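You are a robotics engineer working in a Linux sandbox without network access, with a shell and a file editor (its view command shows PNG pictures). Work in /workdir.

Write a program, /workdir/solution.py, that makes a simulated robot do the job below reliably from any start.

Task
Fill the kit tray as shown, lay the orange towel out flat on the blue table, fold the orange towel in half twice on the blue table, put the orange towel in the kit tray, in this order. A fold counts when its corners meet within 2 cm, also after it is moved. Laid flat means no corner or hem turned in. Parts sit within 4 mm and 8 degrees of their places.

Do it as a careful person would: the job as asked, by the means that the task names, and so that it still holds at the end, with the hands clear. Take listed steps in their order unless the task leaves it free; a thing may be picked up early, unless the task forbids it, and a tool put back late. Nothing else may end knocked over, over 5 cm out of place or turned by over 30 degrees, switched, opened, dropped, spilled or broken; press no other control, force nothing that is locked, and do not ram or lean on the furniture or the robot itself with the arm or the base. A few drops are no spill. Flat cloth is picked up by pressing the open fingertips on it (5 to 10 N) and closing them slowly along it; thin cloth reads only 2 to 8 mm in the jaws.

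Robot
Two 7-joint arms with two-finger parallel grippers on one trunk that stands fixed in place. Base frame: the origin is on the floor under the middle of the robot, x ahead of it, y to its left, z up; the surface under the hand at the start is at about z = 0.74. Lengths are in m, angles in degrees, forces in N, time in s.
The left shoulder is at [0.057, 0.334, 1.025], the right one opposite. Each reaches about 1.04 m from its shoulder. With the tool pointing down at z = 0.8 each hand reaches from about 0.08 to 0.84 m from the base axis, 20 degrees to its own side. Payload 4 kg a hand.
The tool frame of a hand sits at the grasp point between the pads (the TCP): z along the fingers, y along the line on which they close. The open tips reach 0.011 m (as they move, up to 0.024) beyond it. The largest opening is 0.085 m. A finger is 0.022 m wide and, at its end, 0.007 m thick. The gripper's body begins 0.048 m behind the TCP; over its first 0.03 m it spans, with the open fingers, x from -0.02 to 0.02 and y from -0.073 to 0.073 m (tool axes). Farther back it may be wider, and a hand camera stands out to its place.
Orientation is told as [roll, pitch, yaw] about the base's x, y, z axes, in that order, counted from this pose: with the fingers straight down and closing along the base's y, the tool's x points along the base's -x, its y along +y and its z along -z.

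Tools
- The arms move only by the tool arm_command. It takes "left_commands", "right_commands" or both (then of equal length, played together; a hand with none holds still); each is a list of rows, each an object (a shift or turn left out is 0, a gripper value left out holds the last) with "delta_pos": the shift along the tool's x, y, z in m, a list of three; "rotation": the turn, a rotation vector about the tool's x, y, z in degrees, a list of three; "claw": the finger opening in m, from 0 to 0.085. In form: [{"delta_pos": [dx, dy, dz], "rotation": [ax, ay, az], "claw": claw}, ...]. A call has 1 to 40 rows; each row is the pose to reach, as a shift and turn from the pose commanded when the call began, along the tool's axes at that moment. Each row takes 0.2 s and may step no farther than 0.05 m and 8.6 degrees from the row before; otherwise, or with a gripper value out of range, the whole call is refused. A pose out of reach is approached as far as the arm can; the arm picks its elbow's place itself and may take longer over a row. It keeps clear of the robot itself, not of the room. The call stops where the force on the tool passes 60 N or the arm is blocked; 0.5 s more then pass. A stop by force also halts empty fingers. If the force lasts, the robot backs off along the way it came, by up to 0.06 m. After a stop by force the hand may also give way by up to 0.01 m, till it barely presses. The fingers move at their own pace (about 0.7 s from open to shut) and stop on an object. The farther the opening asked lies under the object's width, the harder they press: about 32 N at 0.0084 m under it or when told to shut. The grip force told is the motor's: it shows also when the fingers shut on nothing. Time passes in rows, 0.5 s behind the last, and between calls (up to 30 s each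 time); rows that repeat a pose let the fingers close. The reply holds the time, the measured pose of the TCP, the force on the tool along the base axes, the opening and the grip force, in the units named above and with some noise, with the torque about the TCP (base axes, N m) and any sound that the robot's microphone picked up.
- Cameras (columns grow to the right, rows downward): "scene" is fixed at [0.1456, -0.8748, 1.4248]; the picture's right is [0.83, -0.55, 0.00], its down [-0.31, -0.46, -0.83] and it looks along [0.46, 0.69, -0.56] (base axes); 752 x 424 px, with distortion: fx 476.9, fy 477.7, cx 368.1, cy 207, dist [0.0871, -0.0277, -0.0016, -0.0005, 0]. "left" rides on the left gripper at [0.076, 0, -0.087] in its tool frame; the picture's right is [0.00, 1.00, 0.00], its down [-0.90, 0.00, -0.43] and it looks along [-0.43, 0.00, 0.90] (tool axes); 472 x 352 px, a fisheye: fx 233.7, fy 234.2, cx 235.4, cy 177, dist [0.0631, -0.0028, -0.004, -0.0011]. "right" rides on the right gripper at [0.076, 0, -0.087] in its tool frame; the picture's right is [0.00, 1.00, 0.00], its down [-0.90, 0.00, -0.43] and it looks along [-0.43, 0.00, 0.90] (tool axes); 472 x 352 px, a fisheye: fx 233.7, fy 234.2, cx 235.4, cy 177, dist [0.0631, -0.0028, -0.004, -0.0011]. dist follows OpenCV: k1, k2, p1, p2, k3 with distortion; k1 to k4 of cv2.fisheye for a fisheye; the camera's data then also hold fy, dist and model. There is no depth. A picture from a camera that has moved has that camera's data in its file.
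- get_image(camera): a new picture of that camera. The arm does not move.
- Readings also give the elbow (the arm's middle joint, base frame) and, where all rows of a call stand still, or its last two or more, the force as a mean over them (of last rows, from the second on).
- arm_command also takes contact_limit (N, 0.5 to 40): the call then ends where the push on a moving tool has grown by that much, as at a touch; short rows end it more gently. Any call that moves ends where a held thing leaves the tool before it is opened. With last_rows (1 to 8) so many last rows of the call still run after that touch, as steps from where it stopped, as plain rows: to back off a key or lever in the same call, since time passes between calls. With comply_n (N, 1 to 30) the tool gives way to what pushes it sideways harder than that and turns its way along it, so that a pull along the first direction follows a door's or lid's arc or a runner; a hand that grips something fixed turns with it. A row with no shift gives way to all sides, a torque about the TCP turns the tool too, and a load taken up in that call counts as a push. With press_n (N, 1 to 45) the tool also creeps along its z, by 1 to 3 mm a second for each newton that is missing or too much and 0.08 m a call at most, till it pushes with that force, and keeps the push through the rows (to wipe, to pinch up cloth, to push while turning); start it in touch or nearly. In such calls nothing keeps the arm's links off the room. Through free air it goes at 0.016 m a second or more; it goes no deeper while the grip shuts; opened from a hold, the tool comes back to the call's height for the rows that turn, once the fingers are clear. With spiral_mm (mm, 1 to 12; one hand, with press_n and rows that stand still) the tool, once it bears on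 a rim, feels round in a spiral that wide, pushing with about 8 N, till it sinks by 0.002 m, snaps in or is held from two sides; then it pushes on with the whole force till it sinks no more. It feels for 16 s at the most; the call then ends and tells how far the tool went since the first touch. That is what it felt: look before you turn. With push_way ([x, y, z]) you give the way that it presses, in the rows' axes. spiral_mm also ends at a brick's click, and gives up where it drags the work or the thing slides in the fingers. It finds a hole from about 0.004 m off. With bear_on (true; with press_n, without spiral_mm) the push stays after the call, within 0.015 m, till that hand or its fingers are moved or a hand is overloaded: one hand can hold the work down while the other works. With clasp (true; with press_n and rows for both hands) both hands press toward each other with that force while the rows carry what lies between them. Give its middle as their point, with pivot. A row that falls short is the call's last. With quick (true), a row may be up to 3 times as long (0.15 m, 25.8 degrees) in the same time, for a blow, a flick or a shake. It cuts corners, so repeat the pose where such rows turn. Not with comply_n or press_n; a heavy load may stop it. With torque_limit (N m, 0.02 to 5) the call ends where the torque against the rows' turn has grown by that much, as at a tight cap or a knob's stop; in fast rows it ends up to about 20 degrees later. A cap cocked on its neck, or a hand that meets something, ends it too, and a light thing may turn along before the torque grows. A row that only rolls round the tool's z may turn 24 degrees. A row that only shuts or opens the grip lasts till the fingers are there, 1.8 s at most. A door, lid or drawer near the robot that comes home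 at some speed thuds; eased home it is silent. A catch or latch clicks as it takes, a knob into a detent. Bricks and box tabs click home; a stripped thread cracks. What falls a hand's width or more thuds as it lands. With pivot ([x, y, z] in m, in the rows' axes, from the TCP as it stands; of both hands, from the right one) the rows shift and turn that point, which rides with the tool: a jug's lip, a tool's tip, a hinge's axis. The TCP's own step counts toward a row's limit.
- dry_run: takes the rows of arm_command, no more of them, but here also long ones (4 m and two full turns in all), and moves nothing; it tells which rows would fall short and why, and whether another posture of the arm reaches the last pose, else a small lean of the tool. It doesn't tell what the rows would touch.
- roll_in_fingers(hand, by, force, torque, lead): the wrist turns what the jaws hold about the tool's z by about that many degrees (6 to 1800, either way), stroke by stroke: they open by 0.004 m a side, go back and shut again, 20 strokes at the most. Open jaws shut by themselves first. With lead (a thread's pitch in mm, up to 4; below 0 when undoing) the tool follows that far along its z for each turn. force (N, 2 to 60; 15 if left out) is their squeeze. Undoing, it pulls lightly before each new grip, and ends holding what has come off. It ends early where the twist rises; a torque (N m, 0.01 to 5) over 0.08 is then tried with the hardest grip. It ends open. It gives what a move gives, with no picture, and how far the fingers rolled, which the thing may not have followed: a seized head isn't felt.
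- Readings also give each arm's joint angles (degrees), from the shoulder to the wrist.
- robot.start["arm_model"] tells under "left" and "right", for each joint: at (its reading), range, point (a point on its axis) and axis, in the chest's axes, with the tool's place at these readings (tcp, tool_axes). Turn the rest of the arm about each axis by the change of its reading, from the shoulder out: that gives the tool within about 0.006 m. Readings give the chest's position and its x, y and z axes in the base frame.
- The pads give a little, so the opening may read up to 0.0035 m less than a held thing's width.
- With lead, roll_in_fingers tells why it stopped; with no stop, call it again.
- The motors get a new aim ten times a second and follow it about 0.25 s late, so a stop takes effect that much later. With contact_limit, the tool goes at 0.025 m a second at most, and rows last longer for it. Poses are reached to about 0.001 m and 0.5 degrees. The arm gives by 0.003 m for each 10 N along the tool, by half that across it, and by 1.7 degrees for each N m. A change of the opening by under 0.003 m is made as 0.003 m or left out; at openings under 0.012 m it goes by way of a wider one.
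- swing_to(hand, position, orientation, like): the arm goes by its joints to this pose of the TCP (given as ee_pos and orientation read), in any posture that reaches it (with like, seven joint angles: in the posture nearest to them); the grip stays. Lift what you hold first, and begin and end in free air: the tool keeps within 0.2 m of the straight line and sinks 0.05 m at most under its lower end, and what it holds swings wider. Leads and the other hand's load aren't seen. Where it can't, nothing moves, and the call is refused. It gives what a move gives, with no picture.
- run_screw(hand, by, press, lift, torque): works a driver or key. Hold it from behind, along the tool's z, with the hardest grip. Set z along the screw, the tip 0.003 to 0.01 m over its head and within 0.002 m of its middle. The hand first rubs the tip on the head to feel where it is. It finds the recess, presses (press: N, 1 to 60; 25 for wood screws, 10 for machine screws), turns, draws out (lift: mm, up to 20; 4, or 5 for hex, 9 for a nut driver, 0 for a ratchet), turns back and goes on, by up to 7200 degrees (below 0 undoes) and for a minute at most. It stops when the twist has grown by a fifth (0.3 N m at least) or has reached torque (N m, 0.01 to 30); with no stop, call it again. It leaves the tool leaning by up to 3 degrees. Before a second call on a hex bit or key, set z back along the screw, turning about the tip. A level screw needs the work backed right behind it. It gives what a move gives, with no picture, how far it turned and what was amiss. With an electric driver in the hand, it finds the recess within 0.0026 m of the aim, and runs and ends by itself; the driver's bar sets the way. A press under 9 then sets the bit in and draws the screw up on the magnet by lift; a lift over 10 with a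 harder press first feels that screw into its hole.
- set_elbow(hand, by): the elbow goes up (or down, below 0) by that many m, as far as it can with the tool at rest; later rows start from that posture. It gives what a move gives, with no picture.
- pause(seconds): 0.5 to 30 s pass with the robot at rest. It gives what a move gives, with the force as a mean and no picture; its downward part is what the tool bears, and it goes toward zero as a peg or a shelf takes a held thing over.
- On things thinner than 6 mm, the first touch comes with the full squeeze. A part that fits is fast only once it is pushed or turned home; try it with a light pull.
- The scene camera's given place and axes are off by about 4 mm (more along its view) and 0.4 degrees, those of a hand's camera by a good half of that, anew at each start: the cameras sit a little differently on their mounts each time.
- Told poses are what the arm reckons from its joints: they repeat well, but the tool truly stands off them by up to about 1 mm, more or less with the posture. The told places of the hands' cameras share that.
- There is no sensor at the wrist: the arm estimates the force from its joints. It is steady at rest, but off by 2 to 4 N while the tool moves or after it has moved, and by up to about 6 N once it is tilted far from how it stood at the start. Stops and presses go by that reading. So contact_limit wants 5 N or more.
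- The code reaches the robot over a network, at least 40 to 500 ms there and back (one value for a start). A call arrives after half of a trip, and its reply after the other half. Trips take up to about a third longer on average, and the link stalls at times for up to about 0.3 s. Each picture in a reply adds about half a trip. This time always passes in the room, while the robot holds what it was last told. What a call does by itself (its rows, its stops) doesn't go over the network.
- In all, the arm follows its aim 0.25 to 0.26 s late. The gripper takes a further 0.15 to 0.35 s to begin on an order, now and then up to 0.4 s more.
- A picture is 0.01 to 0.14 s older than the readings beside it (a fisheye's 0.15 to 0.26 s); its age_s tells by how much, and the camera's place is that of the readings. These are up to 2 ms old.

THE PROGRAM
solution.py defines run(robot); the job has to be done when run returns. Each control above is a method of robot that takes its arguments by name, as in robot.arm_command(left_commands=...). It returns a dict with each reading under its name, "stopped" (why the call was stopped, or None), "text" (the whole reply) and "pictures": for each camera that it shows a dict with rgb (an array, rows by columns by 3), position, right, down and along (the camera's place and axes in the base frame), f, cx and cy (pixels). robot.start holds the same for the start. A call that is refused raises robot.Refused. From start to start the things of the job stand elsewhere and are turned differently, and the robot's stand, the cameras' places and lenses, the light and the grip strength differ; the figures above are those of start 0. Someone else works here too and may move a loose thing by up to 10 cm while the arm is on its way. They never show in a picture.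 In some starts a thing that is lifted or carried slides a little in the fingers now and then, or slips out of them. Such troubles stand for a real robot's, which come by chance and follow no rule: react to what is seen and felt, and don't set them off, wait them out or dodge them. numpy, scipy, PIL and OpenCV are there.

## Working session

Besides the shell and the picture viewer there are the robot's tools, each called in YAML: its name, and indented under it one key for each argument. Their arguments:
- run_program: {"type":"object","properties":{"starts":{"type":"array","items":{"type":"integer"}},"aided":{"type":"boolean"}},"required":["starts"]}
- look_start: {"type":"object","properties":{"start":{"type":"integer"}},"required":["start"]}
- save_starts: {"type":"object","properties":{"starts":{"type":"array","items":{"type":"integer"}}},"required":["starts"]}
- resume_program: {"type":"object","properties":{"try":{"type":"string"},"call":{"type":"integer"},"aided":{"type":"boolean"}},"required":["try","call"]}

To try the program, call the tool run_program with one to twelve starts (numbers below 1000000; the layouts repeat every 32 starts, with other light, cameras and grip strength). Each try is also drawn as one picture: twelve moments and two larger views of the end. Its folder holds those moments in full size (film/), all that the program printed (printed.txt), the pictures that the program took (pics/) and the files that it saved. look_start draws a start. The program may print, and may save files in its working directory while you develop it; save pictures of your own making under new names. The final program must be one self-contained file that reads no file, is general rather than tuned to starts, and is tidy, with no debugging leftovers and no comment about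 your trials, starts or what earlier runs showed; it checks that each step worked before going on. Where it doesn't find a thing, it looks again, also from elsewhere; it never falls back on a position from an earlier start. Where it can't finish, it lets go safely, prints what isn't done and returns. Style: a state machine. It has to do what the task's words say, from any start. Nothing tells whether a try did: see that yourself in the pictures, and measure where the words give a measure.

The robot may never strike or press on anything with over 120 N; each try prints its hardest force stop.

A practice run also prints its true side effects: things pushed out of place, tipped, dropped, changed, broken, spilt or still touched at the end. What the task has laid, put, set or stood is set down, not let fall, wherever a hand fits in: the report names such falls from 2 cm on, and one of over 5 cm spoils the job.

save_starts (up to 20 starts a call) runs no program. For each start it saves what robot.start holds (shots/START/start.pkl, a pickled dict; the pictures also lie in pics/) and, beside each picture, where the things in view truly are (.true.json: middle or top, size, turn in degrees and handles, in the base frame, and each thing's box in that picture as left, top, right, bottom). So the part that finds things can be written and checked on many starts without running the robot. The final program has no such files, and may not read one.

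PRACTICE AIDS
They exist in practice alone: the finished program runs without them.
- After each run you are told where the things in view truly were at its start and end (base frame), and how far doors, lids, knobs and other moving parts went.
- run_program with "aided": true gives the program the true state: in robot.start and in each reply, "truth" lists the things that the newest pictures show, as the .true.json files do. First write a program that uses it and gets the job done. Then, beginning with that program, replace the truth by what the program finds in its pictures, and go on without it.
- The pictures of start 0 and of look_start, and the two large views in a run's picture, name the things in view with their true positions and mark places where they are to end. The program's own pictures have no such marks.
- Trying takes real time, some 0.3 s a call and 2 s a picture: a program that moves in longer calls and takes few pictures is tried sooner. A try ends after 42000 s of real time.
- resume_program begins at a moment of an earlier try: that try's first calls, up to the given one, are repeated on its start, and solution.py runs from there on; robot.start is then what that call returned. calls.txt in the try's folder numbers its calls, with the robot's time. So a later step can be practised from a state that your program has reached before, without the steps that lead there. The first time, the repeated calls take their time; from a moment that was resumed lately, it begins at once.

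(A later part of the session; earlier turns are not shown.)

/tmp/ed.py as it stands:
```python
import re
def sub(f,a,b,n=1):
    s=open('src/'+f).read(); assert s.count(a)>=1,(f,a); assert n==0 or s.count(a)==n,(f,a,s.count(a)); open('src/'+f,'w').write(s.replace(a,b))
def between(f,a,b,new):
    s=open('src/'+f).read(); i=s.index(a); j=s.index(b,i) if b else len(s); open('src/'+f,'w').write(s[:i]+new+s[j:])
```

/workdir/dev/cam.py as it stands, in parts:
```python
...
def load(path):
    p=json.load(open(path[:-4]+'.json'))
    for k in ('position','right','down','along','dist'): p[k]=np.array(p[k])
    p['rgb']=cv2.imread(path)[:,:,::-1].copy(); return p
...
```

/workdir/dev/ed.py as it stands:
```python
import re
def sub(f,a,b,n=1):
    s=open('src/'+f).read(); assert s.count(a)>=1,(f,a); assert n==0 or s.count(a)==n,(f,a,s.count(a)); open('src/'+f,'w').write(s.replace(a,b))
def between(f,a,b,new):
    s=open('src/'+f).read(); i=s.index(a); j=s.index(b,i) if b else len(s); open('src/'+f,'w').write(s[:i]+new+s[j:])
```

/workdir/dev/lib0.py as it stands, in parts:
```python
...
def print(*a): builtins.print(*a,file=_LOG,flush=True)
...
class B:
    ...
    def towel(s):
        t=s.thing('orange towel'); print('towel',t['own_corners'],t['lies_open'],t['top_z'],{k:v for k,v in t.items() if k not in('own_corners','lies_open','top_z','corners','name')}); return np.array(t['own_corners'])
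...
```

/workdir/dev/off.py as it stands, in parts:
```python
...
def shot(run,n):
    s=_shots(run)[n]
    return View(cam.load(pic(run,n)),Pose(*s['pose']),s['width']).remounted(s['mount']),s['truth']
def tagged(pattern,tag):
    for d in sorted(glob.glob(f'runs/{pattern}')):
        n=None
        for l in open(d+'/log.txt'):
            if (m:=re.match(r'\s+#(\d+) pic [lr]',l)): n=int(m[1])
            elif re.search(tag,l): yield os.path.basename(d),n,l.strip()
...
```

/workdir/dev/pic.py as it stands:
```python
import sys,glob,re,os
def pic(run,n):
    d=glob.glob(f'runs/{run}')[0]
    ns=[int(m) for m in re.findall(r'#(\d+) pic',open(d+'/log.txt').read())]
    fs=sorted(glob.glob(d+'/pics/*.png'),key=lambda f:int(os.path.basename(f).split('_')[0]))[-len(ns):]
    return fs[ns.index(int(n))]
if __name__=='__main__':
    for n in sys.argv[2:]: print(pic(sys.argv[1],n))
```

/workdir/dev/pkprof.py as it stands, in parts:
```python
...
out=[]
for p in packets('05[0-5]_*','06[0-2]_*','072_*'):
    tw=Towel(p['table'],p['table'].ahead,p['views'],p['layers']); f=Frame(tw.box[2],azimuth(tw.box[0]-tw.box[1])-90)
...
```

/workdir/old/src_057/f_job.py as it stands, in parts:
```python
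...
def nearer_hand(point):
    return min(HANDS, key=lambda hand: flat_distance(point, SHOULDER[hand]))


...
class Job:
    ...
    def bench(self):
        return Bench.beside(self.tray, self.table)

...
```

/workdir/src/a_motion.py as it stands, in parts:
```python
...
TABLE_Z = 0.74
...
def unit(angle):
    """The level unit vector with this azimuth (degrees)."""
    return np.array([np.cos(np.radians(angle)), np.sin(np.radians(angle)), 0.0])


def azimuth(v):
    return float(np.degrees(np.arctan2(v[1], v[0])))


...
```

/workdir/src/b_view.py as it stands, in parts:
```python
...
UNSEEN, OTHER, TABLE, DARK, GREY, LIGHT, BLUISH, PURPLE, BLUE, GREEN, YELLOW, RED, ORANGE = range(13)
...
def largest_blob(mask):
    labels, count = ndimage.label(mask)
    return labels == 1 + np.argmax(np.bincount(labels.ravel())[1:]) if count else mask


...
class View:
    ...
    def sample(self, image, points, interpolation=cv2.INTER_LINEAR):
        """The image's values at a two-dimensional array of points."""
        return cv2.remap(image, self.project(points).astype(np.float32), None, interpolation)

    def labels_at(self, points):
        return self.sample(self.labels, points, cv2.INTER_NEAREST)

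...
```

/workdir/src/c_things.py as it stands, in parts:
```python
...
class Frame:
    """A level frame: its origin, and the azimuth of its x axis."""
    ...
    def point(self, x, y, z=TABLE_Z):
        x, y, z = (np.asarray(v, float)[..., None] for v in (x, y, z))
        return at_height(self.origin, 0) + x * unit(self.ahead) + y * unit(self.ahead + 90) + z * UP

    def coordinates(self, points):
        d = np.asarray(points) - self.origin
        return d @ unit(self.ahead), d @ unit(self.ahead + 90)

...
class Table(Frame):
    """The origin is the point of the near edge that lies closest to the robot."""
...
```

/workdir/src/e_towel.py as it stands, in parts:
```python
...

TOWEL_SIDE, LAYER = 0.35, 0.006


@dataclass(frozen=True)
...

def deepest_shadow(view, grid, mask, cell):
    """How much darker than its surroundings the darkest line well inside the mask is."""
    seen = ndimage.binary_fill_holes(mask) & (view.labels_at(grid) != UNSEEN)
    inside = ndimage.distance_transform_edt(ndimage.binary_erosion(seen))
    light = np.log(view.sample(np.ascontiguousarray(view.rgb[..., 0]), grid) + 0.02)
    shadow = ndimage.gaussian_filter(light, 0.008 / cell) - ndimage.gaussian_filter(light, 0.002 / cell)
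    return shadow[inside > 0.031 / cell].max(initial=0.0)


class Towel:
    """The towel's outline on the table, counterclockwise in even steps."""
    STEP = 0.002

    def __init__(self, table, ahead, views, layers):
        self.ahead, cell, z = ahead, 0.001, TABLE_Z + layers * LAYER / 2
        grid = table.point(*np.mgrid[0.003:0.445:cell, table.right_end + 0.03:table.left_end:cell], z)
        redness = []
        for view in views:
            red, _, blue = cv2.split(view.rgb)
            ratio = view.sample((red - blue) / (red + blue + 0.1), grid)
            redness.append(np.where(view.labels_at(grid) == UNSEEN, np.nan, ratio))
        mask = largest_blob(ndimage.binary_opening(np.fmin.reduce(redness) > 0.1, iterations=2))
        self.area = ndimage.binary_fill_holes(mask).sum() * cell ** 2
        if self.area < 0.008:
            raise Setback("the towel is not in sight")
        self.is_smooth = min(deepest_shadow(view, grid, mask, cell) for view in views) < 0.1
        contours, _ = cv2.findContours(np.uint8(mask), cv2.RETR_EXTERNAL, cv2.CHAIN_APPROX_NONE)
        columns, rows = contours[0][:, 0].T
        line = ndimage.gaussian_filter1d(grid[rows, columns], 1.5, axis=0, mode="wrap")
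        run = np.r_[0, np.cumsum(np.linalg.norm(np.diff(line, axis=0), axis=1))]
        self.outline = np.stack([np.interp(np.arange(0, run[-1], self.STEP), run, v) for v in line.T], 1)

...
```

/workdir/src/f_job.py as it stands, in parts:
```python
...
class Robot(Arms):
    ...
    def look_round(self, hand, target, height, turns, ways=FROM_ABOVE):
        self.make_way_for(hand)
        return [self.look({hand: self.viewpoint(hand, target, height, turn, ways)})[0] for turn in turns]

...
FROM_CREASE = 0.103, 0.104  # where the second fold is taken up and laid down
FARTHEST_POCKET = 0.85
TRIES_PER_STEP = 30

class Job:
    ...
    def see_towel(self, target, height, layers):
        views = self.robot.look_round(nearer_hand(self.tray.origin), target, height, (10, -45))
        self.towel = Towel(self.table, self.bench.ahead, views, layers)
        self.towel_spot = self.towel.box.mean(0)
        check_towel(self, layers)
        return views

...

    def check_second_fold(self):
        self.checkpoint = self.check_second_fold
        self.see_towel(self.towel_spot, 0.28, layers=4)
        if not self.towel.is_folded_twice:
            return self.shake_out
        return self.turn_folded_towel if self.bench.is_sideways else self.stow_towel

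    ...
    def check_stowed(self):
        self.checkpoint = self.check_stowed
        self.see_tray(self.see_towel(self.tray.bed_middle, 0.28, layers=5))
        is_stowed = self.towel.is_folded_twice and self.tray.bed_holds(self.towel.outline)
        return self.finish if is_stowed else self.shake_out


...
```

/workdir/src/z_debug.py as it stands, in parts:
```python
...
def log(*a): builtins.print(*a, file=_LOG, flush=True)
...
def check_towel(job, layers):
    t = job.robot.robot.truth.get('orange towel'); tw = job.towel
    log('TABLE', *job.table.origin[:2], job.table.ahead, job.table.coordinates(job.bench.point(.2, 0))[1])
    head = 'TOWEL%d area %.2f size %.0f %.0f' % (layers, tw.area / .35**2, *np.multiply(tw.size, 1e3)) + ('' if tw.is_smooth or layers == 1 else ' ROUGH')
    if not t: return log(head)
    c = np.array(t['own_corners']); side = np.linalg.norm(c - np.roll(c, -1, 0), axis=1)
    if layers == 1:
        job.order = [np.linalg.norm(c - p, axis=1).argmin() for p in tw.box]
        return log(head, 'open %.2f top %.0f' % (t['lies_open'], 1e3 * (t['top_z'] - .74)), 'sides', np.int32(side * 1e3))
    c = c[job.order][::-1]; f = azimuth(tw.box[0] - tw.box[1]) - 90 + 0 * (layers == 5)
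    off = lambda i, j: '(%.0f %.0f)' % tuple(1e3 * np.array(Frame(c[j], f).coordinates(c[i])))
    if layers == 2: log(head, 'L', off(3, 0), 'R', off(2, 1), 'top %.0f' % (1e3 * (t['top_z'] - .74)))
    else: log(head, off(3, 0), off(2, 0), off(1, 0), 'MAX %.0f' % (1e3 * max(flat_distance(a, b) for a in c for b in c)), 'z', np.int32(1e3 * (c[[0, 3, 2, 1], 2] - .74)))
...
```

View /workdir/view/a.png

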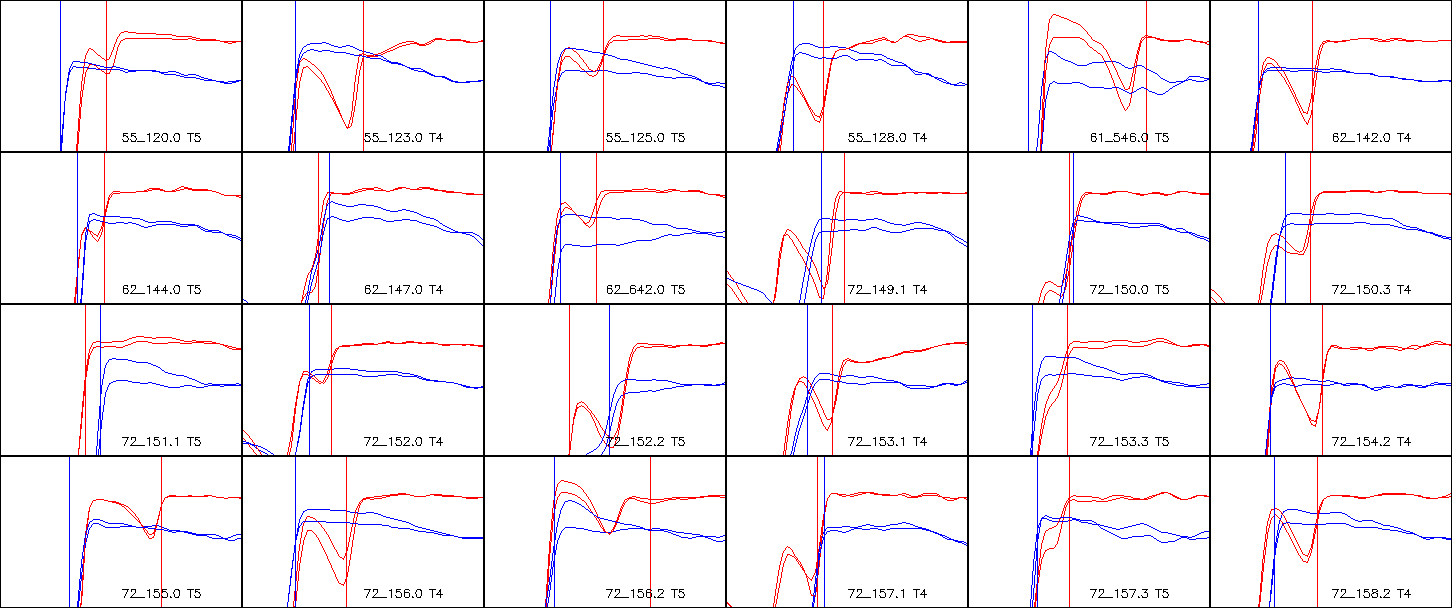

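```bash
cd /workdir && cat > /tmp/p4.py <<'E'
import pickle,numpy as np,cv2,sys
from scipy import ndimage
D=pickle.load(open('/tmp/pk.pkl','rb'))
def inset(s,start,thr):
    prof=s[start:start+20].mean(0); g=np.gradient(prof)
    pk=np.flatnonzero((g==ndimage.maximum_filter1d(g,5))&(g>thr))
    return (pk.max() if len(pk) else 8)
for thr in (.01,.013,.016,.02):
  E=[];R=[]
  for p in D:
    if not p['ok']: continue
    s=np.mean([np.log(rgb[...,:2]+.02).mean(-1) for rgb in p['ims']],0)[:55,:55]
    top=p['c'][p['c'][:,2].argmax()]*1e3
    j=inset(s,22,thr); i=inset(s.T,min(j+5,35),thr); j=inset(s,min(i+4,35),thr)
    t=np.array([8-i,j-8.])
    o=p['outline']*1e3; o=o[(o[:,0]>-35)&(o[:,1]<40)]
    sx,sy=o[:,0].max()-t[0],t[1]-o[:,1].min()
    c=p['c']*1e3; tx,ty=c[:,0].max()-top[0],top[1]-c[:,1].min()
    E.append([*(t-top[:2]),sx-tx,sy-ty]); R.append((p['name'],np.hypot(max(sx,0),max(sy,0)),np.hypot(tx,ty),p['max'],sx,sy))
  E=np.array(E); print(thr,'med',np.median(E,0).round(1),'sd',E.std(0).round(1),'big',(abs(E-np.median(E,0))>5).sum(0))
  if thr==.016: K=R
for st in('T4','T5'):
  print(st)
  for r in sorted([r for r in K if st in r[0] and (r[1]>16.5 or r[3]>19.5)],key=lambda r:-r[1]): print('  %s est %.0f vis %.0f max %.0f (%.0f %.0f)'%r)
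E
python3 /tmp/p4.py
```

```text
0.01 med [ 1.4 -0.5  1.2  3.8] sd [2.1 2.1 3.5 2.9] big [ 2  5 21 16]
0.013 med [ 1.4 -0.5  1.2  3.8] sd [2.2 2.1 3.6 2.9] big [ 3  5 21 16]
0.016 med [ 1.4 -0.5  1.2  3.8] sd [2.1 2.1 3.5 2.9] big [ 3  5 21 16]
0.02 med [ 1.4 -0.5  1.1  3.7] sd [2.  2.1 3.3 2.9] big [ 5  6 21 17]
T4
  50_60.-1 T4 est 29 vis 23 max 23 (24 16)
  72_156.1 T4 est 27 vis 23 max 23 (16 22)
  53_93.0 T4 est 24 vis 21 max 17 (13 20)
  72_154.0 T4 est 23 vis 22 max 22 (4 23)
  54_107.0 T4 est 23 vis 23 max 20 (16 17)
  72_151.2 T4 est 23 vis 24 max 22 (18 14)
  72_152.1 T4 est 22 vis 30 max 26 (3 22)
  61_546.0 T4 est 22 vis 20 max 24 (4 21)
  72_152.2 T4 est 21 vis 8 max 25 (3 21)
  72_150.2 T4 est 21 vis 24 max 26 (3 21)
  72_155.1 T4 est 21 vis 21 max 19 (3 21)
  61_546.0 T4 est 21 vis 16 max 17 (4 21)
  72_149.2 T4 est 20 vis 17 max 17 (3 20)
  72_154.3 T4 est 20 vis 19 max 19 (4 20)
  55_123.0 T4 est 20 vis 17 max 17 (4 20)
  62_145.0 T4 est 20 vis 16 max 16 (3 20)
  72_150.1 T4 est 20 vis 23 max 24 (2 20)
  72_157.2 T4 est 20 vis 15 max 15 (3 19)
  72_158.3 T4 est 20 vis 18 max 18 (9 17)
  72_152.3 T4 est 19 vis 22 max 23 (2 19)
  55_124.0 T4 est 19 vis 15 max 14 (3 19)
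  51_77.0 T4 est 19 vis 14 max 14 (3 19)
  62_706.0 T4 est 19 vis 16 max 16 (3 19)
  53_101.0 T4 est 19 vis 16 max 15 (8 17)
  72_157.3 T4 est 19 vis 14 max 14 (5 18)
  55_118.0 T4 est 18 vis 16 max 17 (4 18)
  55_122.0 T4 est 18 vis 11 max 11 (3 18)
  62_142.0 T4 est 18 vis 15 max 15 (3 18)
  72_154.2 T4 est 18 vis 15 max 16 (3 18)
  72_158.2 T4 est 18 vis 15 max 15 (4 18)
  72_158.1 T4 est 18 vis 17 max 17 (3 18)
  51_74.0 T4 est 18 vis 13 max 12 (4 17)
  72_156.3 T4 est 18 vis 17 max 17 (3 18)
  55_121.0 T4 est 18 vis 16 max 16 (2 18)
  72_153.1 T4 est 18 vis 15 max 15 (7 16)
  51_72.0 T4 est 18 vis 17 max 14 (6 17)
  72_157.0 T4 est 18 vis 15 max 15 (3 17)
  50_59.-1 T4 est 18 vis 16 max 14 (12 13)
  72_156.0 T4 est 18 vis 13 max 13 (3 17)
  52_82.0 T4 est 18 vis 13 max 13 (4 17)
  50_56.-1 T4 est 18 vis 14 max 15 (3 17)
  55_119.0 T4 est 18 vis 14 max 14 (3 17)
  53_96.0 T4 est 18 vis 13 max 12 (3 17)
  62_144.0 T4 est 17 vis 14 max 13 (3 17)
  51_78.0 T4 est 17 vis 16 max 14 (4 17)
  72_155.0 T4 est 17 vis 14 max 14 (3 17)
  53_97.0 T4 est 17 vis 13 max 14 (3 17)
  55_117.0 T4 est 17 vis 15 max 16 (2 17)
  72_153.3 T4 est 17 vis 17 max 16 (4 17)
  51_72.0 T4 est 17 vis 15 max 14 (4 17)
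  50_61.-1 T4 est 17 vis 16 max 14 (2 17)
  62_642.0 T4 est 17 vis 14 max 14 (3 17)
  51_67.0 T4 est 17 vis 15 max 15 (3 17)
  51_73.0 T4 est 17 vis 14 max 13 (3 17)
  50_49.-1 T4 est 17 vis 10 max 10 (3 17)
  72_150.0 T4 est 17 vis 16 max 21 (4 17)
  54_115.0 T4 est 17 vis 12 max 10 (3 17)
  72_149.1 T4 est 17 vis 19 max 18 (4 16)
  62_141.0 T4 est 17 vis 13 max 13 (4 16)
  72_153.0 T4 est 17 vis 13 max 13 (4 16)
  55_128.0 T4 est 17 vis 12 max 12 (4 16)
  55_125.0 T4 est 17 vis 16 max 16 (3 16)
  54_106.0 T4 est 17 vis 14 max 14 (4 16)
  62_148.0 T4 est 17 vis 12 max 12 (2 16)
  61_610.0 T4 est 17 vis 13 max 13 (3 16)
  72_151.0 T4 est 17 vis 18 max 16 (12 11)
T5
  72_152.3 T5 est 37 vis 41 max 41 (6 36)
  61_546.0 T5 est 31 vis 24 max 24 (6 30)
  72_156.1 T5 est 30 vis 19 max 19 (20 23)
  72_158.1 T5 est 30 vis 27 max 27 (6 29)
  72_156.2 T5 est 28 vis 23 max 24 (5 28)
  72_155.0 T5 est 27 vis 21 max 22 (6 27)
  54_107.0 T5 est 27 vis 22 max 25 (24 12)
  72_150.1 T5 est 27 vis 19 max 31 (24 13)
  72_156.3 T5 est 26 vis 19 max 19 (5 25)
  72_151.0 T5 est 24 vis 21 max 20 (19 15)
  62_145.0 T5 est 24 vis 15 max 15 (12 21)
  72_151.2 T5 est 23 vis 20 max 27 (23 5)
  72_155.1 T5 est 23 vis 20 max 18 (5 22)
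  62_706.0 T5 est 23 vis 15 max 14 (5 22)
  52_87.0 T5 est 22 vis 20 max 19 (6 22)
  54_107.0 T5 est 21 vis 20 max 25 (19 10)
  72_152.1 T5 est 21 vis 16 max 16 (11 18)
  55_124.0 T5 est 20 vis 10 max 18 (5 19)
  72_150.2 T5 est 20 vis 18 max 25 (4 20)
  72_149.2 T5 est 20 vis 17 max 17 (6 19)
  72_152.2 T5 est 20 vis 9 max 22 (4 19)
  62_142.0 T5 est 20 vis 16 max 16 (5 19)
  54_105.0 T5 est 19 vis 15 max 14 (15 12)
  54_105.0 T5 est 19 vis 14 max 14 (16 11)
  72_153.2 T5 est 19 vis 21 max 25 (7 18)
  54_113.0 T5 est 19 vis 10 max 10 (5 18)
  72_153.0 T5 est 19 vis 13 max 13 (5 18)
  72_158.2 T5 est 19 vis 11 max 12 (5 18)
  72_153.1 T5 est 19 vis 10 max 10 (5 18)
  55_119.0 T5 est 19 vis 15 max 15 (5 18)
  72_157.2 T5 est 19 vis 17 max 16 (6 18)
  72_157.0 T5 est 19 vis 13 max 12 (5 18)
  52_83.0 T5 est 19 vis 14 max 31 (6 18)
  72_158.0 T5 est 18 vis 13 max 13 (6 17)
  55_121.0 T5 est 18 vis 13 max 14 (3 18)
  55_125.0 T5 est 18 vis 14 max 14 (4 17)
  61_546.0 T5 est 18 vis 9 max 15 (6 17)
  55_126.0 T5 est 18 vis 7 max 16 (11 14)
  54_113.0 T5 est 18 vis 11 max 11 (6 17)
  72_149.1 T5 est 18 vis 16 max 16 (5 17)
  53_92.0 T5 est 18 vis 16 max 22 (10 15)
  53_96.0 T5 est 18 vis 14 max 16 (3 17)
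  62_642.0 T5 est 18 vis 10 max 17 (5 17)
  72_149.0 T5 est 18 vis 13 max 13 (5 17)
  62_141.0 T5 est 18 vis 11 max 18 (4 17)
  55_123.0 T5 est 17 vis 11 max 14 (5 17)
  53_104.0 T5 est 17 vis 14 max 16 (5 16)
  72_156.0 T5 est 17 vis 10 max 13 (5 16)
  72_154.0 T5 est 17 vis 11 max 11 (6 16)
  54_115.0 T5 est 15 vis 13 max 22 (6 14)
  54_108.0 T5 est 15 vis 12 max 20 (4 14)
  72_153.3 T5 est 15 vis 10 max 25 (6 13)
  54_112.0 T5 est 14 vis 7 max 21 (5 13)
  62_144.0 T5 est 14 vis 9 max 22 (4 13)
  54_112.0 T5 est 12 vis 7 max 24 (5 10)
```

```bash
cd /workdir && cat > /tmp/e.py <<'E'
exec(open('dev/ed.py').read())
sub('src/e_towel.py','''class Towel:
''','''def redness(rgb):
    red, _, blue = cv2.split(rgb)
    return (red - blue) / (red + blue + 0.1)


def corner_spread(view, corner):
    """How far the lower layers stand out from the top one at a corner of the folded towel, seen from above it."""
    cell = 0.001
    patch = np.mgrid[-0.015:0.075:cell, -0.015:0.075:cell]
    rgb = view.sample(view.rgb, corner.point(*patch, TABLE_Z + 4 * LAYER))
    light = np.log(rgb[..., :2] + 0.02).mean(2)
    top = [25, 25]
    for axis, other in ((0, 1), (1, 0)) * 2:
        rise = np.gradient(light.take(top[other] + np.arange(4, 24), other).mean(other))[:60]
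        top[axis] = np.flatnonzero((rise == ndimage.maximum_filter1d(rise, 5)) & (rise > 0.016)).max(initial=0)
    cloth = np.argwhere(ndimage.binary_opening(redness(rgb) > 0.2)[:top[0] + 15, :top[1] + 15])
    return cell * np.linalg.norm(top - cloth.min(0, initial=60))


class Towel:
''',1)
sub('src/e_towel.py','''        redness = []
        for view in views:
            red, _, blue = cv2.split(view.rgb)
            ratio = view.sample((red - blue) / (red + blue + 0.1), grid)
            redness.append(np.where(view.labels_at(grid) == UNSEEN, np.nan, ratio))
        mask = largest_blob(ndimage.binary_opening(np.fmin.reduce(redness) > 0.1, iterations=2))
''','''        red = [np.where(view.labels_at(grid) == UNSEEN, np.nan, view.sample(redness(view.rgb), grid)) for view in views]
        mask = largest_blob(ndimage.binary_opening(np.fmin.reduce(red) > 0.1, iterations=2))
''',1)
sub('src/f_job.py','''    def check_second_fold(self):
        self.checkpoint = self.check_second_fold
        self.see_towel(self.towel_spot, 0.28, layers=4)
        if not self.towel.is_folded_twice:
''','''    def corners_meet(self):
        """Looks straight down on the four corners of the folded towel."""
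        box = self.towel.box
        index = np.argmax(box @ unit(self.table.ahead - 45 - 90 * self.bench.is_sideways))
        view, = self.robot.look_round(nearer_hand(self.tray.origin), box[index], 0.22, (-30,))
        spread = corner_spread(view, Frame(box[index], azimuth(box[(index + 1) % 4] - box[index])))
        log("SPREAD %.1f" % (1e3 * spread), view.position - box[index])
        return spread < CORNER_TOLERANCE

    def check_second_fold(self):
        self.checkpoint = self.check_second_fold
        self.see_towel(self.towel_spot, 0.28, layers=4)
        if not (self.towel.is_folded_twice and self.corners_meet()):
''',1)
sub('src/f_job.py','''        return self.finish if is_stowed else self.shake_out''','''        return self.finish if is_stowed and self.corners_meet() else self.shake_out''',1)
sub('src/f_job.py','''FARTHEST_POCKET = 0.85
''','''CORNER_TOLERANCE = 0.02
FARTHEST_POCKET = 0.85
''',1)
E
python3 /tmp/e.py; grep -v '^   #' runs/072_start770/log.txt | grep -v '^PART\|^TRAY\|^TABLE\|^DEPTH\|^CARRY' | awk '/inspect_towel/{f=1} f' | cut -c1-150; cat dev/dg.py; cat dev/tv.py
```

```text
STATE inspect_towel
TOWEL1 area 0.33 size 243 224 open 0.34 top 75 sides [145 116 286 159]
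FLAT? [130 219 175 180] [224 274] [4.1 1.9 4.2 7.1]
STATE pick_towel_up
HEM [(6.1, False), (7.0, True)]
TOWEL1 area 0.39 size 277 240 open 0.41 top 50 sides [145 182 299 164]
HEM [(1.9, True), (6.9, True), (7.3, True)]
GRIP [0.004, 0.0]
SETBACK the fingers missed a layer of the towel
STATE recover
STATE inspect_towel
TOWEL1 area 0.44 size 306 261 open 0.46 top 51 sides [145 214 329 179]
FLAT? [121 254 212 231] [279 303] [4.4 1.2 4.5 4.1]
STATE pick_towel_up
HEM [(1.9, True), (5.7, False), (7.2, True)]
GRIP [0.004, 0.0028]
STATE spread_towel
GAP 0.147 0.004 0.0028
STATE inspect_towel
TOWEL1 area 0.96 size 346 347 open 1.00 top 9 sides [347 343 330 344]
FLAT? [339 329 335 340] [473 477] [1.2 1.1 0.6 0.6]
STATE fold_once
GRIP [0.004, 0.0031]
GLANCE l (14 -17) true(-2 2)
GLANCE r (13 -12) true(3 -4)
STATE check_first_fold
TOWEL2 area 0.48 size 352 174 L (0 -19) R (-5 10) top 22
STATE fold_again
GRIP [0.0077]
GLANCE l (3 4) 
STATE check_second_fold
TOWEL4 area 0.24 size 172 177 (1 -2) (-3 -3) (-0 -11) MAX 11 z [20 14  9  3]
STATE turn_folded_towel
STATE check_second_fold
TOWEL4 area 0.23 size 171 177 ROUGH (1 -1) (-3 -4) (-1 -13) MAX 13 z [20 14  9  3]
STATE shake_out
GRIP [0.0009]
SETBACK the fingers missed a layer of the towel
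STATE recover
STATE inspect_towel
TOWEL1 area 0.24 size 176 175 open 0.26 top 44 sides [20 10  7  6]
FLAT? [163 168 163 165] [232 235] [0.7 0.9 1.1 0.7]
STATE pick_towel_up
HEM [(1.8, True), (2.4, True), (3.9, False)]
GRIP [0.0065, 0.0037]
GRIP [0.0084]
STATE spread_towel
SETBACK a move ended early (stopped in row 19 (left hand): the held thing left the tool; the commanded pose is now the measured one)
STATE recover
STATE trail_towel
SETBACK a move ended early (out of reach)
STATE recover
STATE inspect_towel
TOWEL1 area 0.28 size 188 260 open 0.28 top 52 sides [221  30 100 281]
FLAT? [213 153 187 126] [259 228] [4.9 2.  8.  2.6]
STATE pick_towel_up
HEM [(6.6, False), (7.3, True), (7.7, True)]
TOWEL1 area 0.27 size 171 275 open 0.30 top 54 sides [240  28  90 287]
HEM [(6.5, True), (8.1, True), (8.9, True)]
GRIP [0.0065, 0.0031]
GRIP [0.0065]
STATE spread_towel
GAP 0.128 0.0047 0.0028
STATE inspect_towel
TOWEL1 area 0.52 size 242 359 open 0.54 top 35 sides [151 329  75 324]
FLAT? [268 194 325 229] [304 411] [ 4.6 11.5  1.   1.3]
STATE pick_towel_up
HEM [(5.7, True), (7.7, False)]
TOWEL1 area 0.56 size 244 359 open 0.59 top 33 sides [150 331  75 338]
HEM [(5.5, True), (6.3, True), (7.9, True)]
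GRIP [0.0043, 0.0043]
STATE spread_towel
GAP 0.125 0.0043 0.004
STATE inspect_towel
TOWEL1 area 0.49 size 275 278 open 0.51 top 54 sides [210 221 107 192]
FLAT? [242 246 271 206] [365 315] [3.3 0.9 0.7 1.6]
STATE pick_towel_up
HEM [(7.4, False), (8.1, False), (8.2, False)]
TOWEL1 area 0.49 size 283 271 open 0.50 top 50 sides [190 220 107 175]
HEM [(5.1, True), (6.0, True), (6.5, True)]
GRIP [0.0028, 0.0077]
STATE spread_towel
GAP 0.132 0.0028 0.0031
STATE inspect_towel
# dg.py pattern -> compact digest of the towel stages
import sys,glob,re
for d in sorted(glob.glob('runs/'+sys.argv[1])):
    out='\n'+d[5:]; n=0
    for l in open(d+'/log.txt'):
        l=l.strip(); w=l.split()
        if l.startswith('TOWEL1'): out+='\n %d: %s'%(n,w[2])+(' t'+w[9] if len(w)>9 else ''); n+=1; a=float(w[2])
        elif l.startswith('FLAT?') and a>.8: out+=' '+re.sub(r'\s+',' ',l[6:].split(']')[0])+']'
        elif l.startswith('GRIP'): out+=' g'+'/'.join('%.0f'%(1e4*x) for x in eval(l[5:]))
        elif l.startswith('HEM'): out+=' '+','.join('%.1f%s'%(x,'FN'[y]) for x,y in eval(l[4:]))
        elif l.startswith('GAP'): out+=' >%.0f/%.0f'%(1e4*float(w[2]),1e4*float(w[3]))
        elif l.startswith('SETBACK'): out+=' !'+l[8:60]
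        elif re.match('STATE (trail|undo|nudge|shake|draw|put_tray)',l): out+=' '+w[1][:6]
        elif re.match('TOWEL[245]',l): out+=('\n   ' if l[5]!='4' else ' | ')+'T'+l[5]+' '+re.sub(r' z \[.*| top.*','',' '.join(w[4:]))
        elif re.match('SEEN|DONE|NOT|Traceback',l): out+=' '+l[:60]
    print(out,end='')
print()
# tv.py pattern[:i,j..] ... -> top views of the towel at each TOWEL line
exec(open('dev/off.py').read())
ims=[]; cell=float(os.environ.get('CELL',.002))
for arg in sys.argv[1:]:
    pat,_,idx=arg.partition(':')
    for d in sorted(glob.glob('runs/'+pat)):
        L=list(tagged(os.path.basename(d),'^TOWEL'))
        for i in (map(int,idx.split(',')) if idx else range(len(L))):
            if i>=len(L): continue
            run,n,l=L[i]; ns=sorted(_shots(run)); v,T=shot(run,n); v0,_=shot(run,ns[ns.index(n)-1])
            m=re.search(r'TABLE (\S+) (\S+) (\S+) (\S+)',open(d+'/log.txt').read())
            if m: tb=Frame(np.array([float(m[1]),float(m[2]),0]),float(m[3])); lane=float(m[4])
            else: c=np.array(T['blue table_top']['top']); tb=Frame(np.array([c[0]-.364,0,0]),0); lane=max(0,c[1]+.105)
            x,y=np.mgrid[.46:-.04:-cell,lane+.3:lane-.3:-cell]; g=tb.point(x,y,.743)
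            im=np.where((v.labels_at(g)==UNSEEN)[...,None],v0.sample(bgr(v0),g),v.sample(bgr(v),g))
            for j,c in enumerate(T['orange towel']['own_corners'] if T else []):
                a,b=tb.coordinates(c); cv2.circle(im,(int((lane+.3-b)/cell),int((.46-a)/cell)),3,(0,255,0),-1)
            cv2.putText(im,'%s:%d'%(run,i),(2,12),0,.45,(0,0,0)); ims.append(im)
tile(ims,min(len(ims),int(os.environ.get('COLS',5))))Traceback (most recent call last):
  File "/tmp/e.py", line 2, in <module>
    sub('src/e_towel.py','''class Towel:
    ~~~^^^^^^^^^^^^^^^^^^^^^^^^^^^^^^^^^
    ''','''def redness(rgb):
    ^^^^^^^^^^^^^^^^^^^^^^^^
    ...<18 lines>...
    class Towel:
    ^^^^^^^^^^^^
    ''',1)
    ^^^^^^
  File "<string>", line 3, in sub
FileNotFoundError: [Errno 2] No such file or directory: 'src/src/e_towel.py'
```

```bash
cd /workdir && sed -i "s#'src/#'#" /tmp/e.py && python3 /tmp/e.py; rm -f view/a.png; COLS=4 CELL=.0016 python3 dev/tv.py 072_start770:3,4,5,6; grep -h ROUGH runs/0[5-7]*/log.txt | cut -c1-100; grep -l ROUGH runs/0[5-7]*/log.txt
```

```text
TOWEL2 area 0.50 size 367 175 ROUGH L (1 -16) R (-5 -2) top 24
TOWEL4 area 0.23 size 171 177 ROUGH (1 -1) (-3 -4) (-1 -13) MAX 13 z [20 14  9  3]
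runs/061_start578/log.txt
runs/072_start770/log.txt
```

View /workdir/view/a.png

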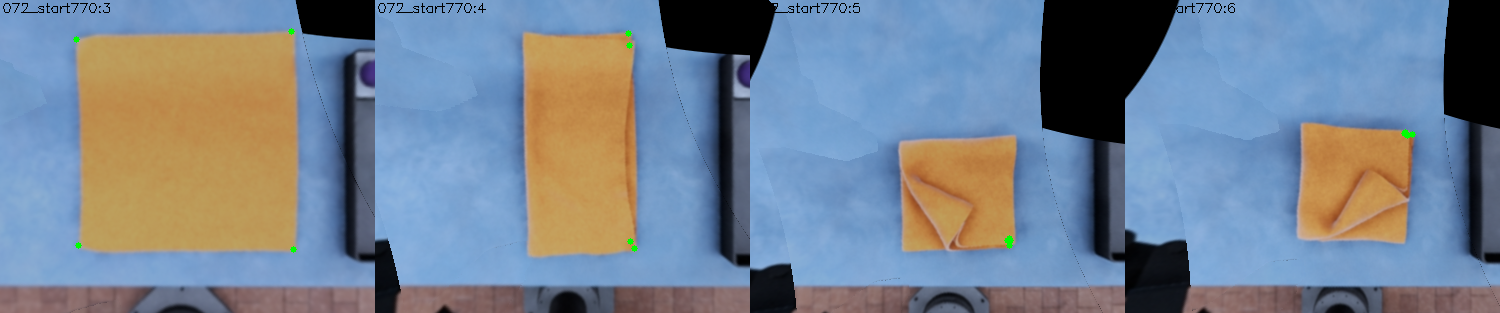

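```bash
cd /workdir && cat > dev/smooth.py <<'E'
exec(open('dev/off.py').read())
log=lambda *a:None
R=[];cur=[]
def feats(view,grid,mask,cell):
    seen = ndimage.binary_fill_holes(mask) & (view.labels_at(grid) != UNSEEN)
    inside = ndimage.distance_transform_edt(ndimage.binary_erosion(seen))>.031/cell
    rgb=view.sample(view.rgb,grid); lr=np.log(rgb[...,0]+.02); l=np.log(rgb[...,:2]+.02).mean(2)
    f=[(ndimage.gaussian_filter(x,8)-ndimage.gaussian_filter(x,2))[inside].max(initial=0) for x in (lr,l)]
    g=ndimage.gaussian_gradient_magnitude(l,1.5)[inside]
    f+=[g.max(initial=0),np.sort(g)[-100] if len(g)>100 else 0]
    cur.append(f); return 0
deepest_shadow=feats
for d in sorted(g for a in ('05[0-5]_*','05[89]_*','06[0-2]_*','072_*') for g in glob.glob('runs/'+a)):
    run=d[5:]; ns=[None,None]; k=-1
    for l in open(d+'/log.txt'):
        if (m:=re.match(r'\s+#(\d+) pic [lr]',l)): ns=[ns[1],int(m[1])]
        elif l.startswith('TABLE'): tb=[float(x) for x in l.split()[1:]]
        elif l.startswith('TOWEL'):
            k+=1
            if l[5]=='1': continue
            (v0,_),(v1,T)=shot(run,ns[0]),shot(run,ns[1]); t=T['orange towel']
            table=Table(np.array([*tb[:2],0]),tb[2],0,0); y=table.coordinates(t['centre'])[1]; table=replace(table,right_end=y-.26,left_end=y+.23)
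            cur.clear(); Towel(table,tb[2],[v0,v1],int(l[5])); R.append(('%s:%d'%(run,k),int(l[5]),np.array(cur),t['top_z']-.74))
pickle.dump(R,open('/tmp/sm.pkl','wb'))
for L in (2,4,5):
    S=[r for r in R if r[1]==L]; print('T',L,len(S),'median',np.median([r[2].min(0) for r in S],0))
    for r in sorted(S,key=lambda r:-r[2][:,3].min())[:9]: print('  ',r[0],r[2].min(0).round(3),'top %.0f'%(1e3*r[3]))
E
time python3 dev/smooth.py
```

```text
T 2 132 median [0.0188 0.029  0.0131 0.0103]
   072_start153:28 [0.044 0.07  0.025 0.019] top 18
   052_start85:2 [0.025 0.039 0.019 0.014] top 22
   072_start157:9 [0.036 0.055 0.018 0.014] top 23
   072_start154:10 [0.025 0.039 0.018 0.014] top 24
   051_start74:2 [0.024 0.038 0.017 0.014] top 22
   072_start154:3 [0.028 0.039 0.018 0.014] top 23
   072_start154:17 [0.024 0.037 0.018 0.014] top 16
   072_start154:16 [0.027 0.042 0.018 0.014] top 17
   059_start450:3 [0.023 0.036 0.017 0.013] top 24
T 4 142 median [0.0207 0.0327 0.015  0.011 ]
   054_start109:3 [0.196 0.272 0.145 0.098] top 45
   052_start81:3 [0.235 0.293 0.179 0.088] top 45
   072_start770:6 [0.128 0.199 0.078 0.061] top 45
   072_start770:5 [0.093 0.138 0.072 0.055] top 45
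   072_start154:11 [0.042 0.063 0.029 0.017] top 42
   052_start85:3 [0.028 0.046 0.02  0.015] top 30
   051_start74:3 [0.025 0.037 0.019 0.015] top 32
   072_start155:11 [0.036 0.059 0.019 0.015] top 39
   072_start151:9 [0.039 0.06  0.017 0.014] top 40
T 5 137 median [0.0222 0.035  0.0148 0.0109]
   054_start109:5 [0.244 0.297 0.15  0.096] top 50
   054_start109:4 [0.261 0.327 0.172 0.094] top 52
   053_start100:5 [0.142 0.201 0.088 0.057] top 41
   072_start150:10 [0.048 0.111 0.054 0.026] top 52
   072_start154:12 [0.048 0.058 0.029 0.02 ] top 43
   072_start153:22 [0.058 0.077 0.025 0.017] top 45
   072_start158:12 [0.036 0.054 0.021 0.016] top 44
   052_start86:4 [0.038 0.047 0.02  0.015] top 48
   051_start74:4 [0.03  0.045 0.019 0.015] top 39
real	1m41.474s
user	1m33.484s
sys	0m10.487s
```

```bash
cd /workdir && cat > /tmp/e.py <<'E'
exec(open('dev/ed.py').read())
s=open('src/e_towel.py').read()
a=s.index('def deepest_shadow'); b=s.index('def corner_spread')
s=s[:a]+'''def redness(rgb):
    red, _, blue = cv2.split(rgb)
    return (red - blue) / (red + blue + 0.1)


def log_brightness(rgb):
    return np.log(rgb[..., :2] + 0.02).mean(2)


def shows_a_flap(view, grid, mask):
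    """Whether a sharp step in brightness runs well inside the mask."""
    seen = ndimage.binary_fill_holes(mask) & (view.labels_at(grid) != UNSEEN)
    inside = ndimage.distance_transform_edt(ndimage.binary_erosion(seen)) > 0.031 / CELL
    steepness = ndimage.gaussian_gradient_magnitude(log_brightness(view.sample(view.rgb, grid)), 1.5)
    return (steepness[inside] > 0.033).sum() > 100


'''+s[b:]
open('src/e_towel.py','w').write(s)
sub('e_towel.py','''    cell = 0.001
    patch = np.mgrid[-0.015:0.075:cell, -0.015:0.075:cell]
    rgb = view.sample(view.rgb, corner.point(*patch, TABLE_Z + 4 * LAYER))
    light = np.log(rgb[..., :2] + 0.02).mean(2)
    top = [25, 25]
''','''    rgb = view.sample(view.rgb, corner.point(*np.mgrid[-0.015:0.075:CELL, -0.015:0.075:CELL], TABLE_Z + 4 * LAYER))
    light, top = log_brightness(rgb), [25, 25]
''',1)
sub('e_towel.py','return cell * np','return CELL * np',1)
sub('e_towel.py','''        self.ahead, cell, z = ahead, 0.001, TABLE_Z + layers * LAYER / 2
        grid = table.point(*np.mgrid[0.003:0.445:cell, table.right_end + 0.03:table.left_end:cell], z)
''','''        self.ahead, z = ahead, TABLE_Z + layers * LAYER / 2
        grid = table.point(*np.mgrid[0.003:0.445:CELL, table.right_end + 0.03:table.left_end:CELL], z)
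''',1)
sub('e_towel.py','.sum() * cell ** 2','.sum() * CELL ** 2',1)
sub('e_towel.py','min(deepest_shadow(view, grid, mask, cell) for view in views) < 0.1','not all(shows_a_flap(view, grid, mask) for view in views)',1)
sub('e_towel.py','TOWEL_SIDE, LAYER = 0.35, 0.006\n','TOWEL_SIDE, LAYER = 0.35, 0.006\nCELL = 0.001  # of the top views\n',1)
E
python3 /tmp/e.py; grep -n 'CELL' src/[a-d]*.py src/f_job.py | head; python3 dev/dg.py "072_start15[0-4]" | cut -c1-190
```

```text
src/d_plan.py:6:    CELL, CORNER, SHAPE = 0.002, np.array([-0.2, -1.0]), (450, 1000)
src/d_plan.py:11:        x, y = np.indices(self.SHAPE) * self.CELL + self.CORNER[:, None, None]
src/d_plan.py:16:        depth = cv2.distanceTransform(covered, cv2.DIST_L2, 3) * self.CELL
src/d_plan.py:28:        cells = (np.stack(self.table.coordinates(points), -1) - self.CORNER) / self.CELL
src/d_plan.py:33:        reach = round(margin / self.CELL)

072_start150 !V2 !a move ended early (stopped in row 25 (right hand): 
 0: 0.33 t76 6.8N,8.7F g48/33 >44/29
 1: 0.96 t11 [341 331 339 342] g48/33
   T2 355 174 L (3 -22) R (-2 1) g84 | T4 180 184 (4 5) (-3 -15) (-1 -16) MAX 21 g209
   T5 182 187 (5 6) (-5 -10) (-5 -1) MAX 18 !V3 shake_ g40 trail_
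 2: 0.48 t38 2.4N,5.5N,5.6N g55/53 >48/48
 3: 0.83 t41 [252 320 337 340] 3.2F,3.4F,3.7N g40/29 >40/29
 4: 0.97 t9 [339 339 337 334] g35/48
   T2 358 173 L (2 -15) R (-5 -7) g112 | T4 182 184 (-2 -5) (-7 -23) (-2 -16) MAX 24 g123
   T5 181 182 (1 2) (-5 -8) (-21 -19) MAX 31 !V0 shake_ g84 trail_
 5: 0.39 t46 6.0N,9.5F g29/59 !a move ended early (stopped in row 14 (left hand): t trail_
 6: 0.48 t37 4.4N,5.0F,6.0N g40/84 g79 >40/44
 7: 0.48 t33 4.2F,7.7F,9.5F g53/33 >53/33
 8: 0.97 t9 [337 340 341 337] g33/48
   T2 360 174 L (3 -18) R (-10 -6) g103 | T4 183 181 (4 -0) (-6 -24) (4 -17) MAX 26 g123
   T5 185 186 (2 5) (-9 -17) (-7 0) MAX 25 !V1 shake_ g40 trail_
 9: 0.34 t44 7.0N,8.0N,8.1N g0/55 !the fingers missed a layer of the towel
 10: 0.34 t40 6.5N,7.6N,8.8F g0/92 !the fingers missed a layer of the towel
 11: 0.35 t42 5.3N,6.7N,7.6F g29/97 g73 !a move ended early (stopped in row 3 (left hand): th
 12: 0.36 t43 6.3N,6.6N,7.6F g53/35 >44/35
 13: 0.36 t40 7.3F,7.7F,8.9F g33/40 >33/40
 14: 0.92 t22 [339 338 312 330] 1.1N,3.1F,4.3F g48/35 >48/29
 15: 0.97 t11 [341 335 339 340] g48/33
   T2 360 176 L (5 -17) R (-3 -4) g92 | T4 179 176 (4 -3) (-1 -15) (2 -10) MAX 15 g128
   T5 184 180 (5 -4) (0 -7) (-3 9) MAX 16
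072_start151 !V3 !the applicator block does not go into its pocket
 0: 0.35 t78 3.6N,9.6F g41/24 >41/24
 1: 0.97 t13 [342 332 342 342] g41/32
   T2 364 178 L (9 -21) R (-2 -9) g76 | T4 182 176 (11 -7) (14 -8) (16 1) MAX 16 g116
   T5 188 181 (14 -9) (15 -9) (19 4) MAX 20 !V0 shake_ g43 trail_
 2: 0.43 t46 6.0N,6.8N,7.9N g48/48 >43/48
 3: 0.53 t38 3.4F,6.2F,7.4F g28/28 >28/24
 4: 0.98 t19 [343 341 342 341] g36/28
   T2 358 177 L (7 -18) R (-6 -4) g76 | T4 179 185 (4 -1) (2 -14) (7 -9) MAX 14 g108
   T5 182 191 (0 2) (-4 -6) (-3 7) MAX 12 !V1 shake_ g41 trail_
 5: 0.39 t44 5.8N,7.4F,7.7N g88/41 g60 >56/41
 6: 0.47 t55 4.9F,7.0F,8.1F g28/36 >24/36
 7: 0.92 t29 [337 339 303 328] 1.2N,1.7N,6.0F g43/28 >41/28
 8: 0.98 t11 [338 334 341 342] g41/28
   T2 364 178 L (16 -18) R (-2 -8) g71 | T4 183 180 (16 0) (20 -10) (22 -2) MAX 22 g104
   T5 184 184 (17 3) (20 -0) (17 21) MAX 27 !V2 shake_ g41 trail_
 9: 0.42 t52 5.7N,6.0N,6.5N g43/84 g88 >41/84
 10: 0.63 t19 4.2F,4.2F,5.9N g41/28 >41/24
 11: 0.97 t12 [339 338 342 331] g28/41
   T2 356 175 L (0 -15) R (-4 -0) g76 | T4 181 180 (-2 -13) (0 -10) (4 -9) MAX 13 g108
   T5 188 185 (-4 -8) (-0 -5) (4 4) MAX 15
072_start152 !V0 !a move ended early (stopped in row 32 (right hand): 
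 0: 0.37 t74 1.5N,7.5F,7.6N g45/27 >45/24
 1: 0.96 t11 [341 329 340 342] g39/33
   T2 358 177 L (3 -17) R (-2 -3) g84 | T4 176 177 (2 -10) (2 -9) (4 -7) MAX 10 g120
   T5 188 181 (1 -6) (2 -5) (0 10) MAX 16 !V1 shake_ g45 trail_
 2: 0.30 t41 5.3F,5.8N,6.0N g48/39 >39/39
 3: 0.52 t36 2.7N,2.8N,5.8N g33/27 >27/24 !the towel has slipped out
 4: 0.96 t12 [341 331 339 342] g33/27
   T2 362 174 L (-1 -20) R (-9 -4) g63 | T4 181 184 (12 -12) (7 -25) (16 -20) MAX 26 g117
   T5 184 186 (7 -5) (4 -14) (8 2) MAX 16 !V2 shake_ g48 trail_
 5: 0.42 t44 9.8F g69 g45 trail_
 6: 0.44 t33  g75 g69 trail_
 7: 0.52 t39 5.3N,5.9N,7.9F g48/45 >48/39
 8: 0.98 t11 [339 337 341 342] g36/45
   T2 359 174 L (3 -25) R (-8 2) g87 | T4 182 184 (3 5) (-3 -17) (4 -20) MAX 25 g120
   T5 186 189 (2 5) (-7 -16) (1 -6) MAX 22 !V3 shake_ g0 !the fingers missed a layer of the towel
 9: 0.17 t37  g60 trail_
 10: 0.34 t35 3.0N,3.8F,3.9N g0/57 !the fingers missed a layer of the towel
 11: 0.35 t35 4.2N,7.3N,7.7N g27/48 >24/45 !a move ended early (stopped in row 32 (left hand): t trail_
 12: 0.40 t59 6.9F,8.4N,8.8N g36/33 >33/33
 13: 0.69 t29 2.2N,6.2F,6.6N g87/45 g48 >48/45
 14: 0.87 t29 [337 256 332 336] 1.9N,2.6N,3.5F g45/36 >45/36
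 15: 0.97 t9 [339 341 337 332] g33/39
   T2 359 174 L (-4 -19) R (-6 -4) g84 | T4 179 186 (-6 -8) (-6 -22) (-0 -18) MAX 23 g111
   T5 183 188 (-2 -22) (-4 -41) (1 -32) MAX 41
072_start153 !V1
 0: 0.34 t77 4.6N,10.6F g44/33 >44/30
 1: 0.96 t12 [340 331 340 342] g44/33
   T2 360 176 L (1 -14) R (-2 -1) g126 | T4 180 176 (0 -13) (0 -12) (3 -10) MAX 13 g141
   T5 185 182 (0 -13) (-1 -11) (1 -3) MAX 13 !V2 shake_ g48 trail_
 2: 0.34 t65 7.0N,8.1N,10.3F g63/33 g59 >56/22
 3: 0.50 t45 8.3N,8.7F,10.3F g48/44 >48/44
 4: 0.52 t27 7.4F,7.5F,8.1F g78/52 g81 >30/56
 5: 0.53 t38  g33 trail_
 6: 0.37 t42 10.0F g78/52 g89 >70/56
 7: 0.76 t29 1.3N,1.7N,6.8N g33/44 >30/44
 8: 0.98 t15 [337 337 341 340] g33/48
   T2 356 173 L (5 -12) R (0 2) g92 | T4 179 178 (7 -10) (7 -12) (7 -13) MAX 15 g141
   T5 185 181 (-1 -9) (2 -8) (4 0) MAX 10 !V3 shake_ g33 trail_
 9: 0.34 t46 4.3N,6.0F,6.4N g78/44 g81 >78/44
 10: 0.36 t29 7.0F,7.5F,9.4F g44/33 >44/33
 11: 0.76 t31 1.5N,5.6F,6.1N g67/44 g56 >37/44
 12: 0.92 t24 [323 290 333 336] 2.0N,3.1N,4.0F g44/33 >44/33
 13: 0.97 t10 [339 338 339 336] g33/44
   T2 359 177 L (6 -17) R (-5 -1) g85 | T4 179 181 (4 -6) (-3 -15) (1 -12) MAX 15 g126
   T5 174 187 (-0 2) (-9 -21) (-11 -7) MAX 25 !V0 shake_ g44 trail_
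 14: 0.39 t50 3.7N,5.4N,6.7N g85/85 g63/0 !the fingers missed a layer of the towel
 15: 0.40 t43 4.5N,5.5N,8.0N g78/78 g85/0 !the fingers missed a layer of the towel
 16: 0.39 t43 4.4N,6.8N,7.6F g44/78 g56 >37/33
 17: 0.67 t28 4.3F,5.9N,6.2F g30/33 >30/30
 18: 0.97 t13 [337 341 345 333] g41/33
   T2 356 175 L (-1 -8) R (0 2) g85 | T4 179 179 (-3 -16) (6 -9) (6 -11) MAX 16 g115
   T5 194 184 (-8 -10) (0 -1) (-9 15) MAX 25
072_start154 !V2
 0: 0.35 t74 5.9N g59/36 >56/36
 1: 0.97 t8 [338 333 336 342] 2.0N,3.1F,3.4N g28/39 >25/39
 2: 0.99 t9 [342 340 340 339] g39/28
   T2 356 178 L (-0 -9) R (-5 -3) g123 | T4 181 181 (0 -14) (-3 -22) (1 -18) MAX 22 g115
   T5 188 182 (0 -11) (-1 -9) (0 -2) MAX 11 !V3 shake_ g39 trail_
 3: 0.38 t37 4.5N,5.9N,6.1N g39/81 g73 >39/39
 4: 0.74 t20 2.6N,3.6F,5.3N g48/31 >48/28
 5: 0.75 t20 3.2F,6.6F,7.4F g39/28 >39/28
 6: 0.99 t10 [341 342 346 343] g28/59
   T2 361 177 L (-9 -17) R (-8 3) g81 | T4 178 187 (-7 -7) (-3 -16) (3 -16) MAX 16 g109
   T5 184 188 (-8 -2) (-6 -12) (-6 -12) MAX 14 !V0 shake_ g67 trail_
 7: 0.39 t49 5.8N,7.7N,7.8F g59/28 >53/25
 8: 0.57 t31 3.4F,5.3N,6.2F g59/36 >56/31
 9: 0.99 t12 [343 342 342 342] g28/28
   T2 356 176 L (0 -10) R (-2 2) g59 !the fingers missed a layer of the towel
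   T2 356 174 L (4 -8) R (-2 2) g123 | T4 184 180 (-5 -15) (4 -6) (4 -8) MAX 16 g112
   T5 192 188 (-13 -6) (-4 8) (-5 4) MAX 17 !V1 shake_ g39 trail_
 10: 0.40 t41 4.0N,7.5N,7.9N g84/101 g73/53 >45/45
 11: 0.44 t36 8.6F,9.1F,10.2F g84/73 g67/76 >25/73
 12: 0.83 t29 [329 330 284 300] 1.4N,4.3F,5.7N g59/28 >59/25
 13: 0.98 t12 [341 336 342 344] g39/28
   T2 359 174 L (2 -11) R (-2 0) g104 | T4 179 179 (1 -17) (1 -18) (4 -18) MAX 19 g115
   T5 187 184 (0 -10) (3 -8) (6 3) MAX 14
```

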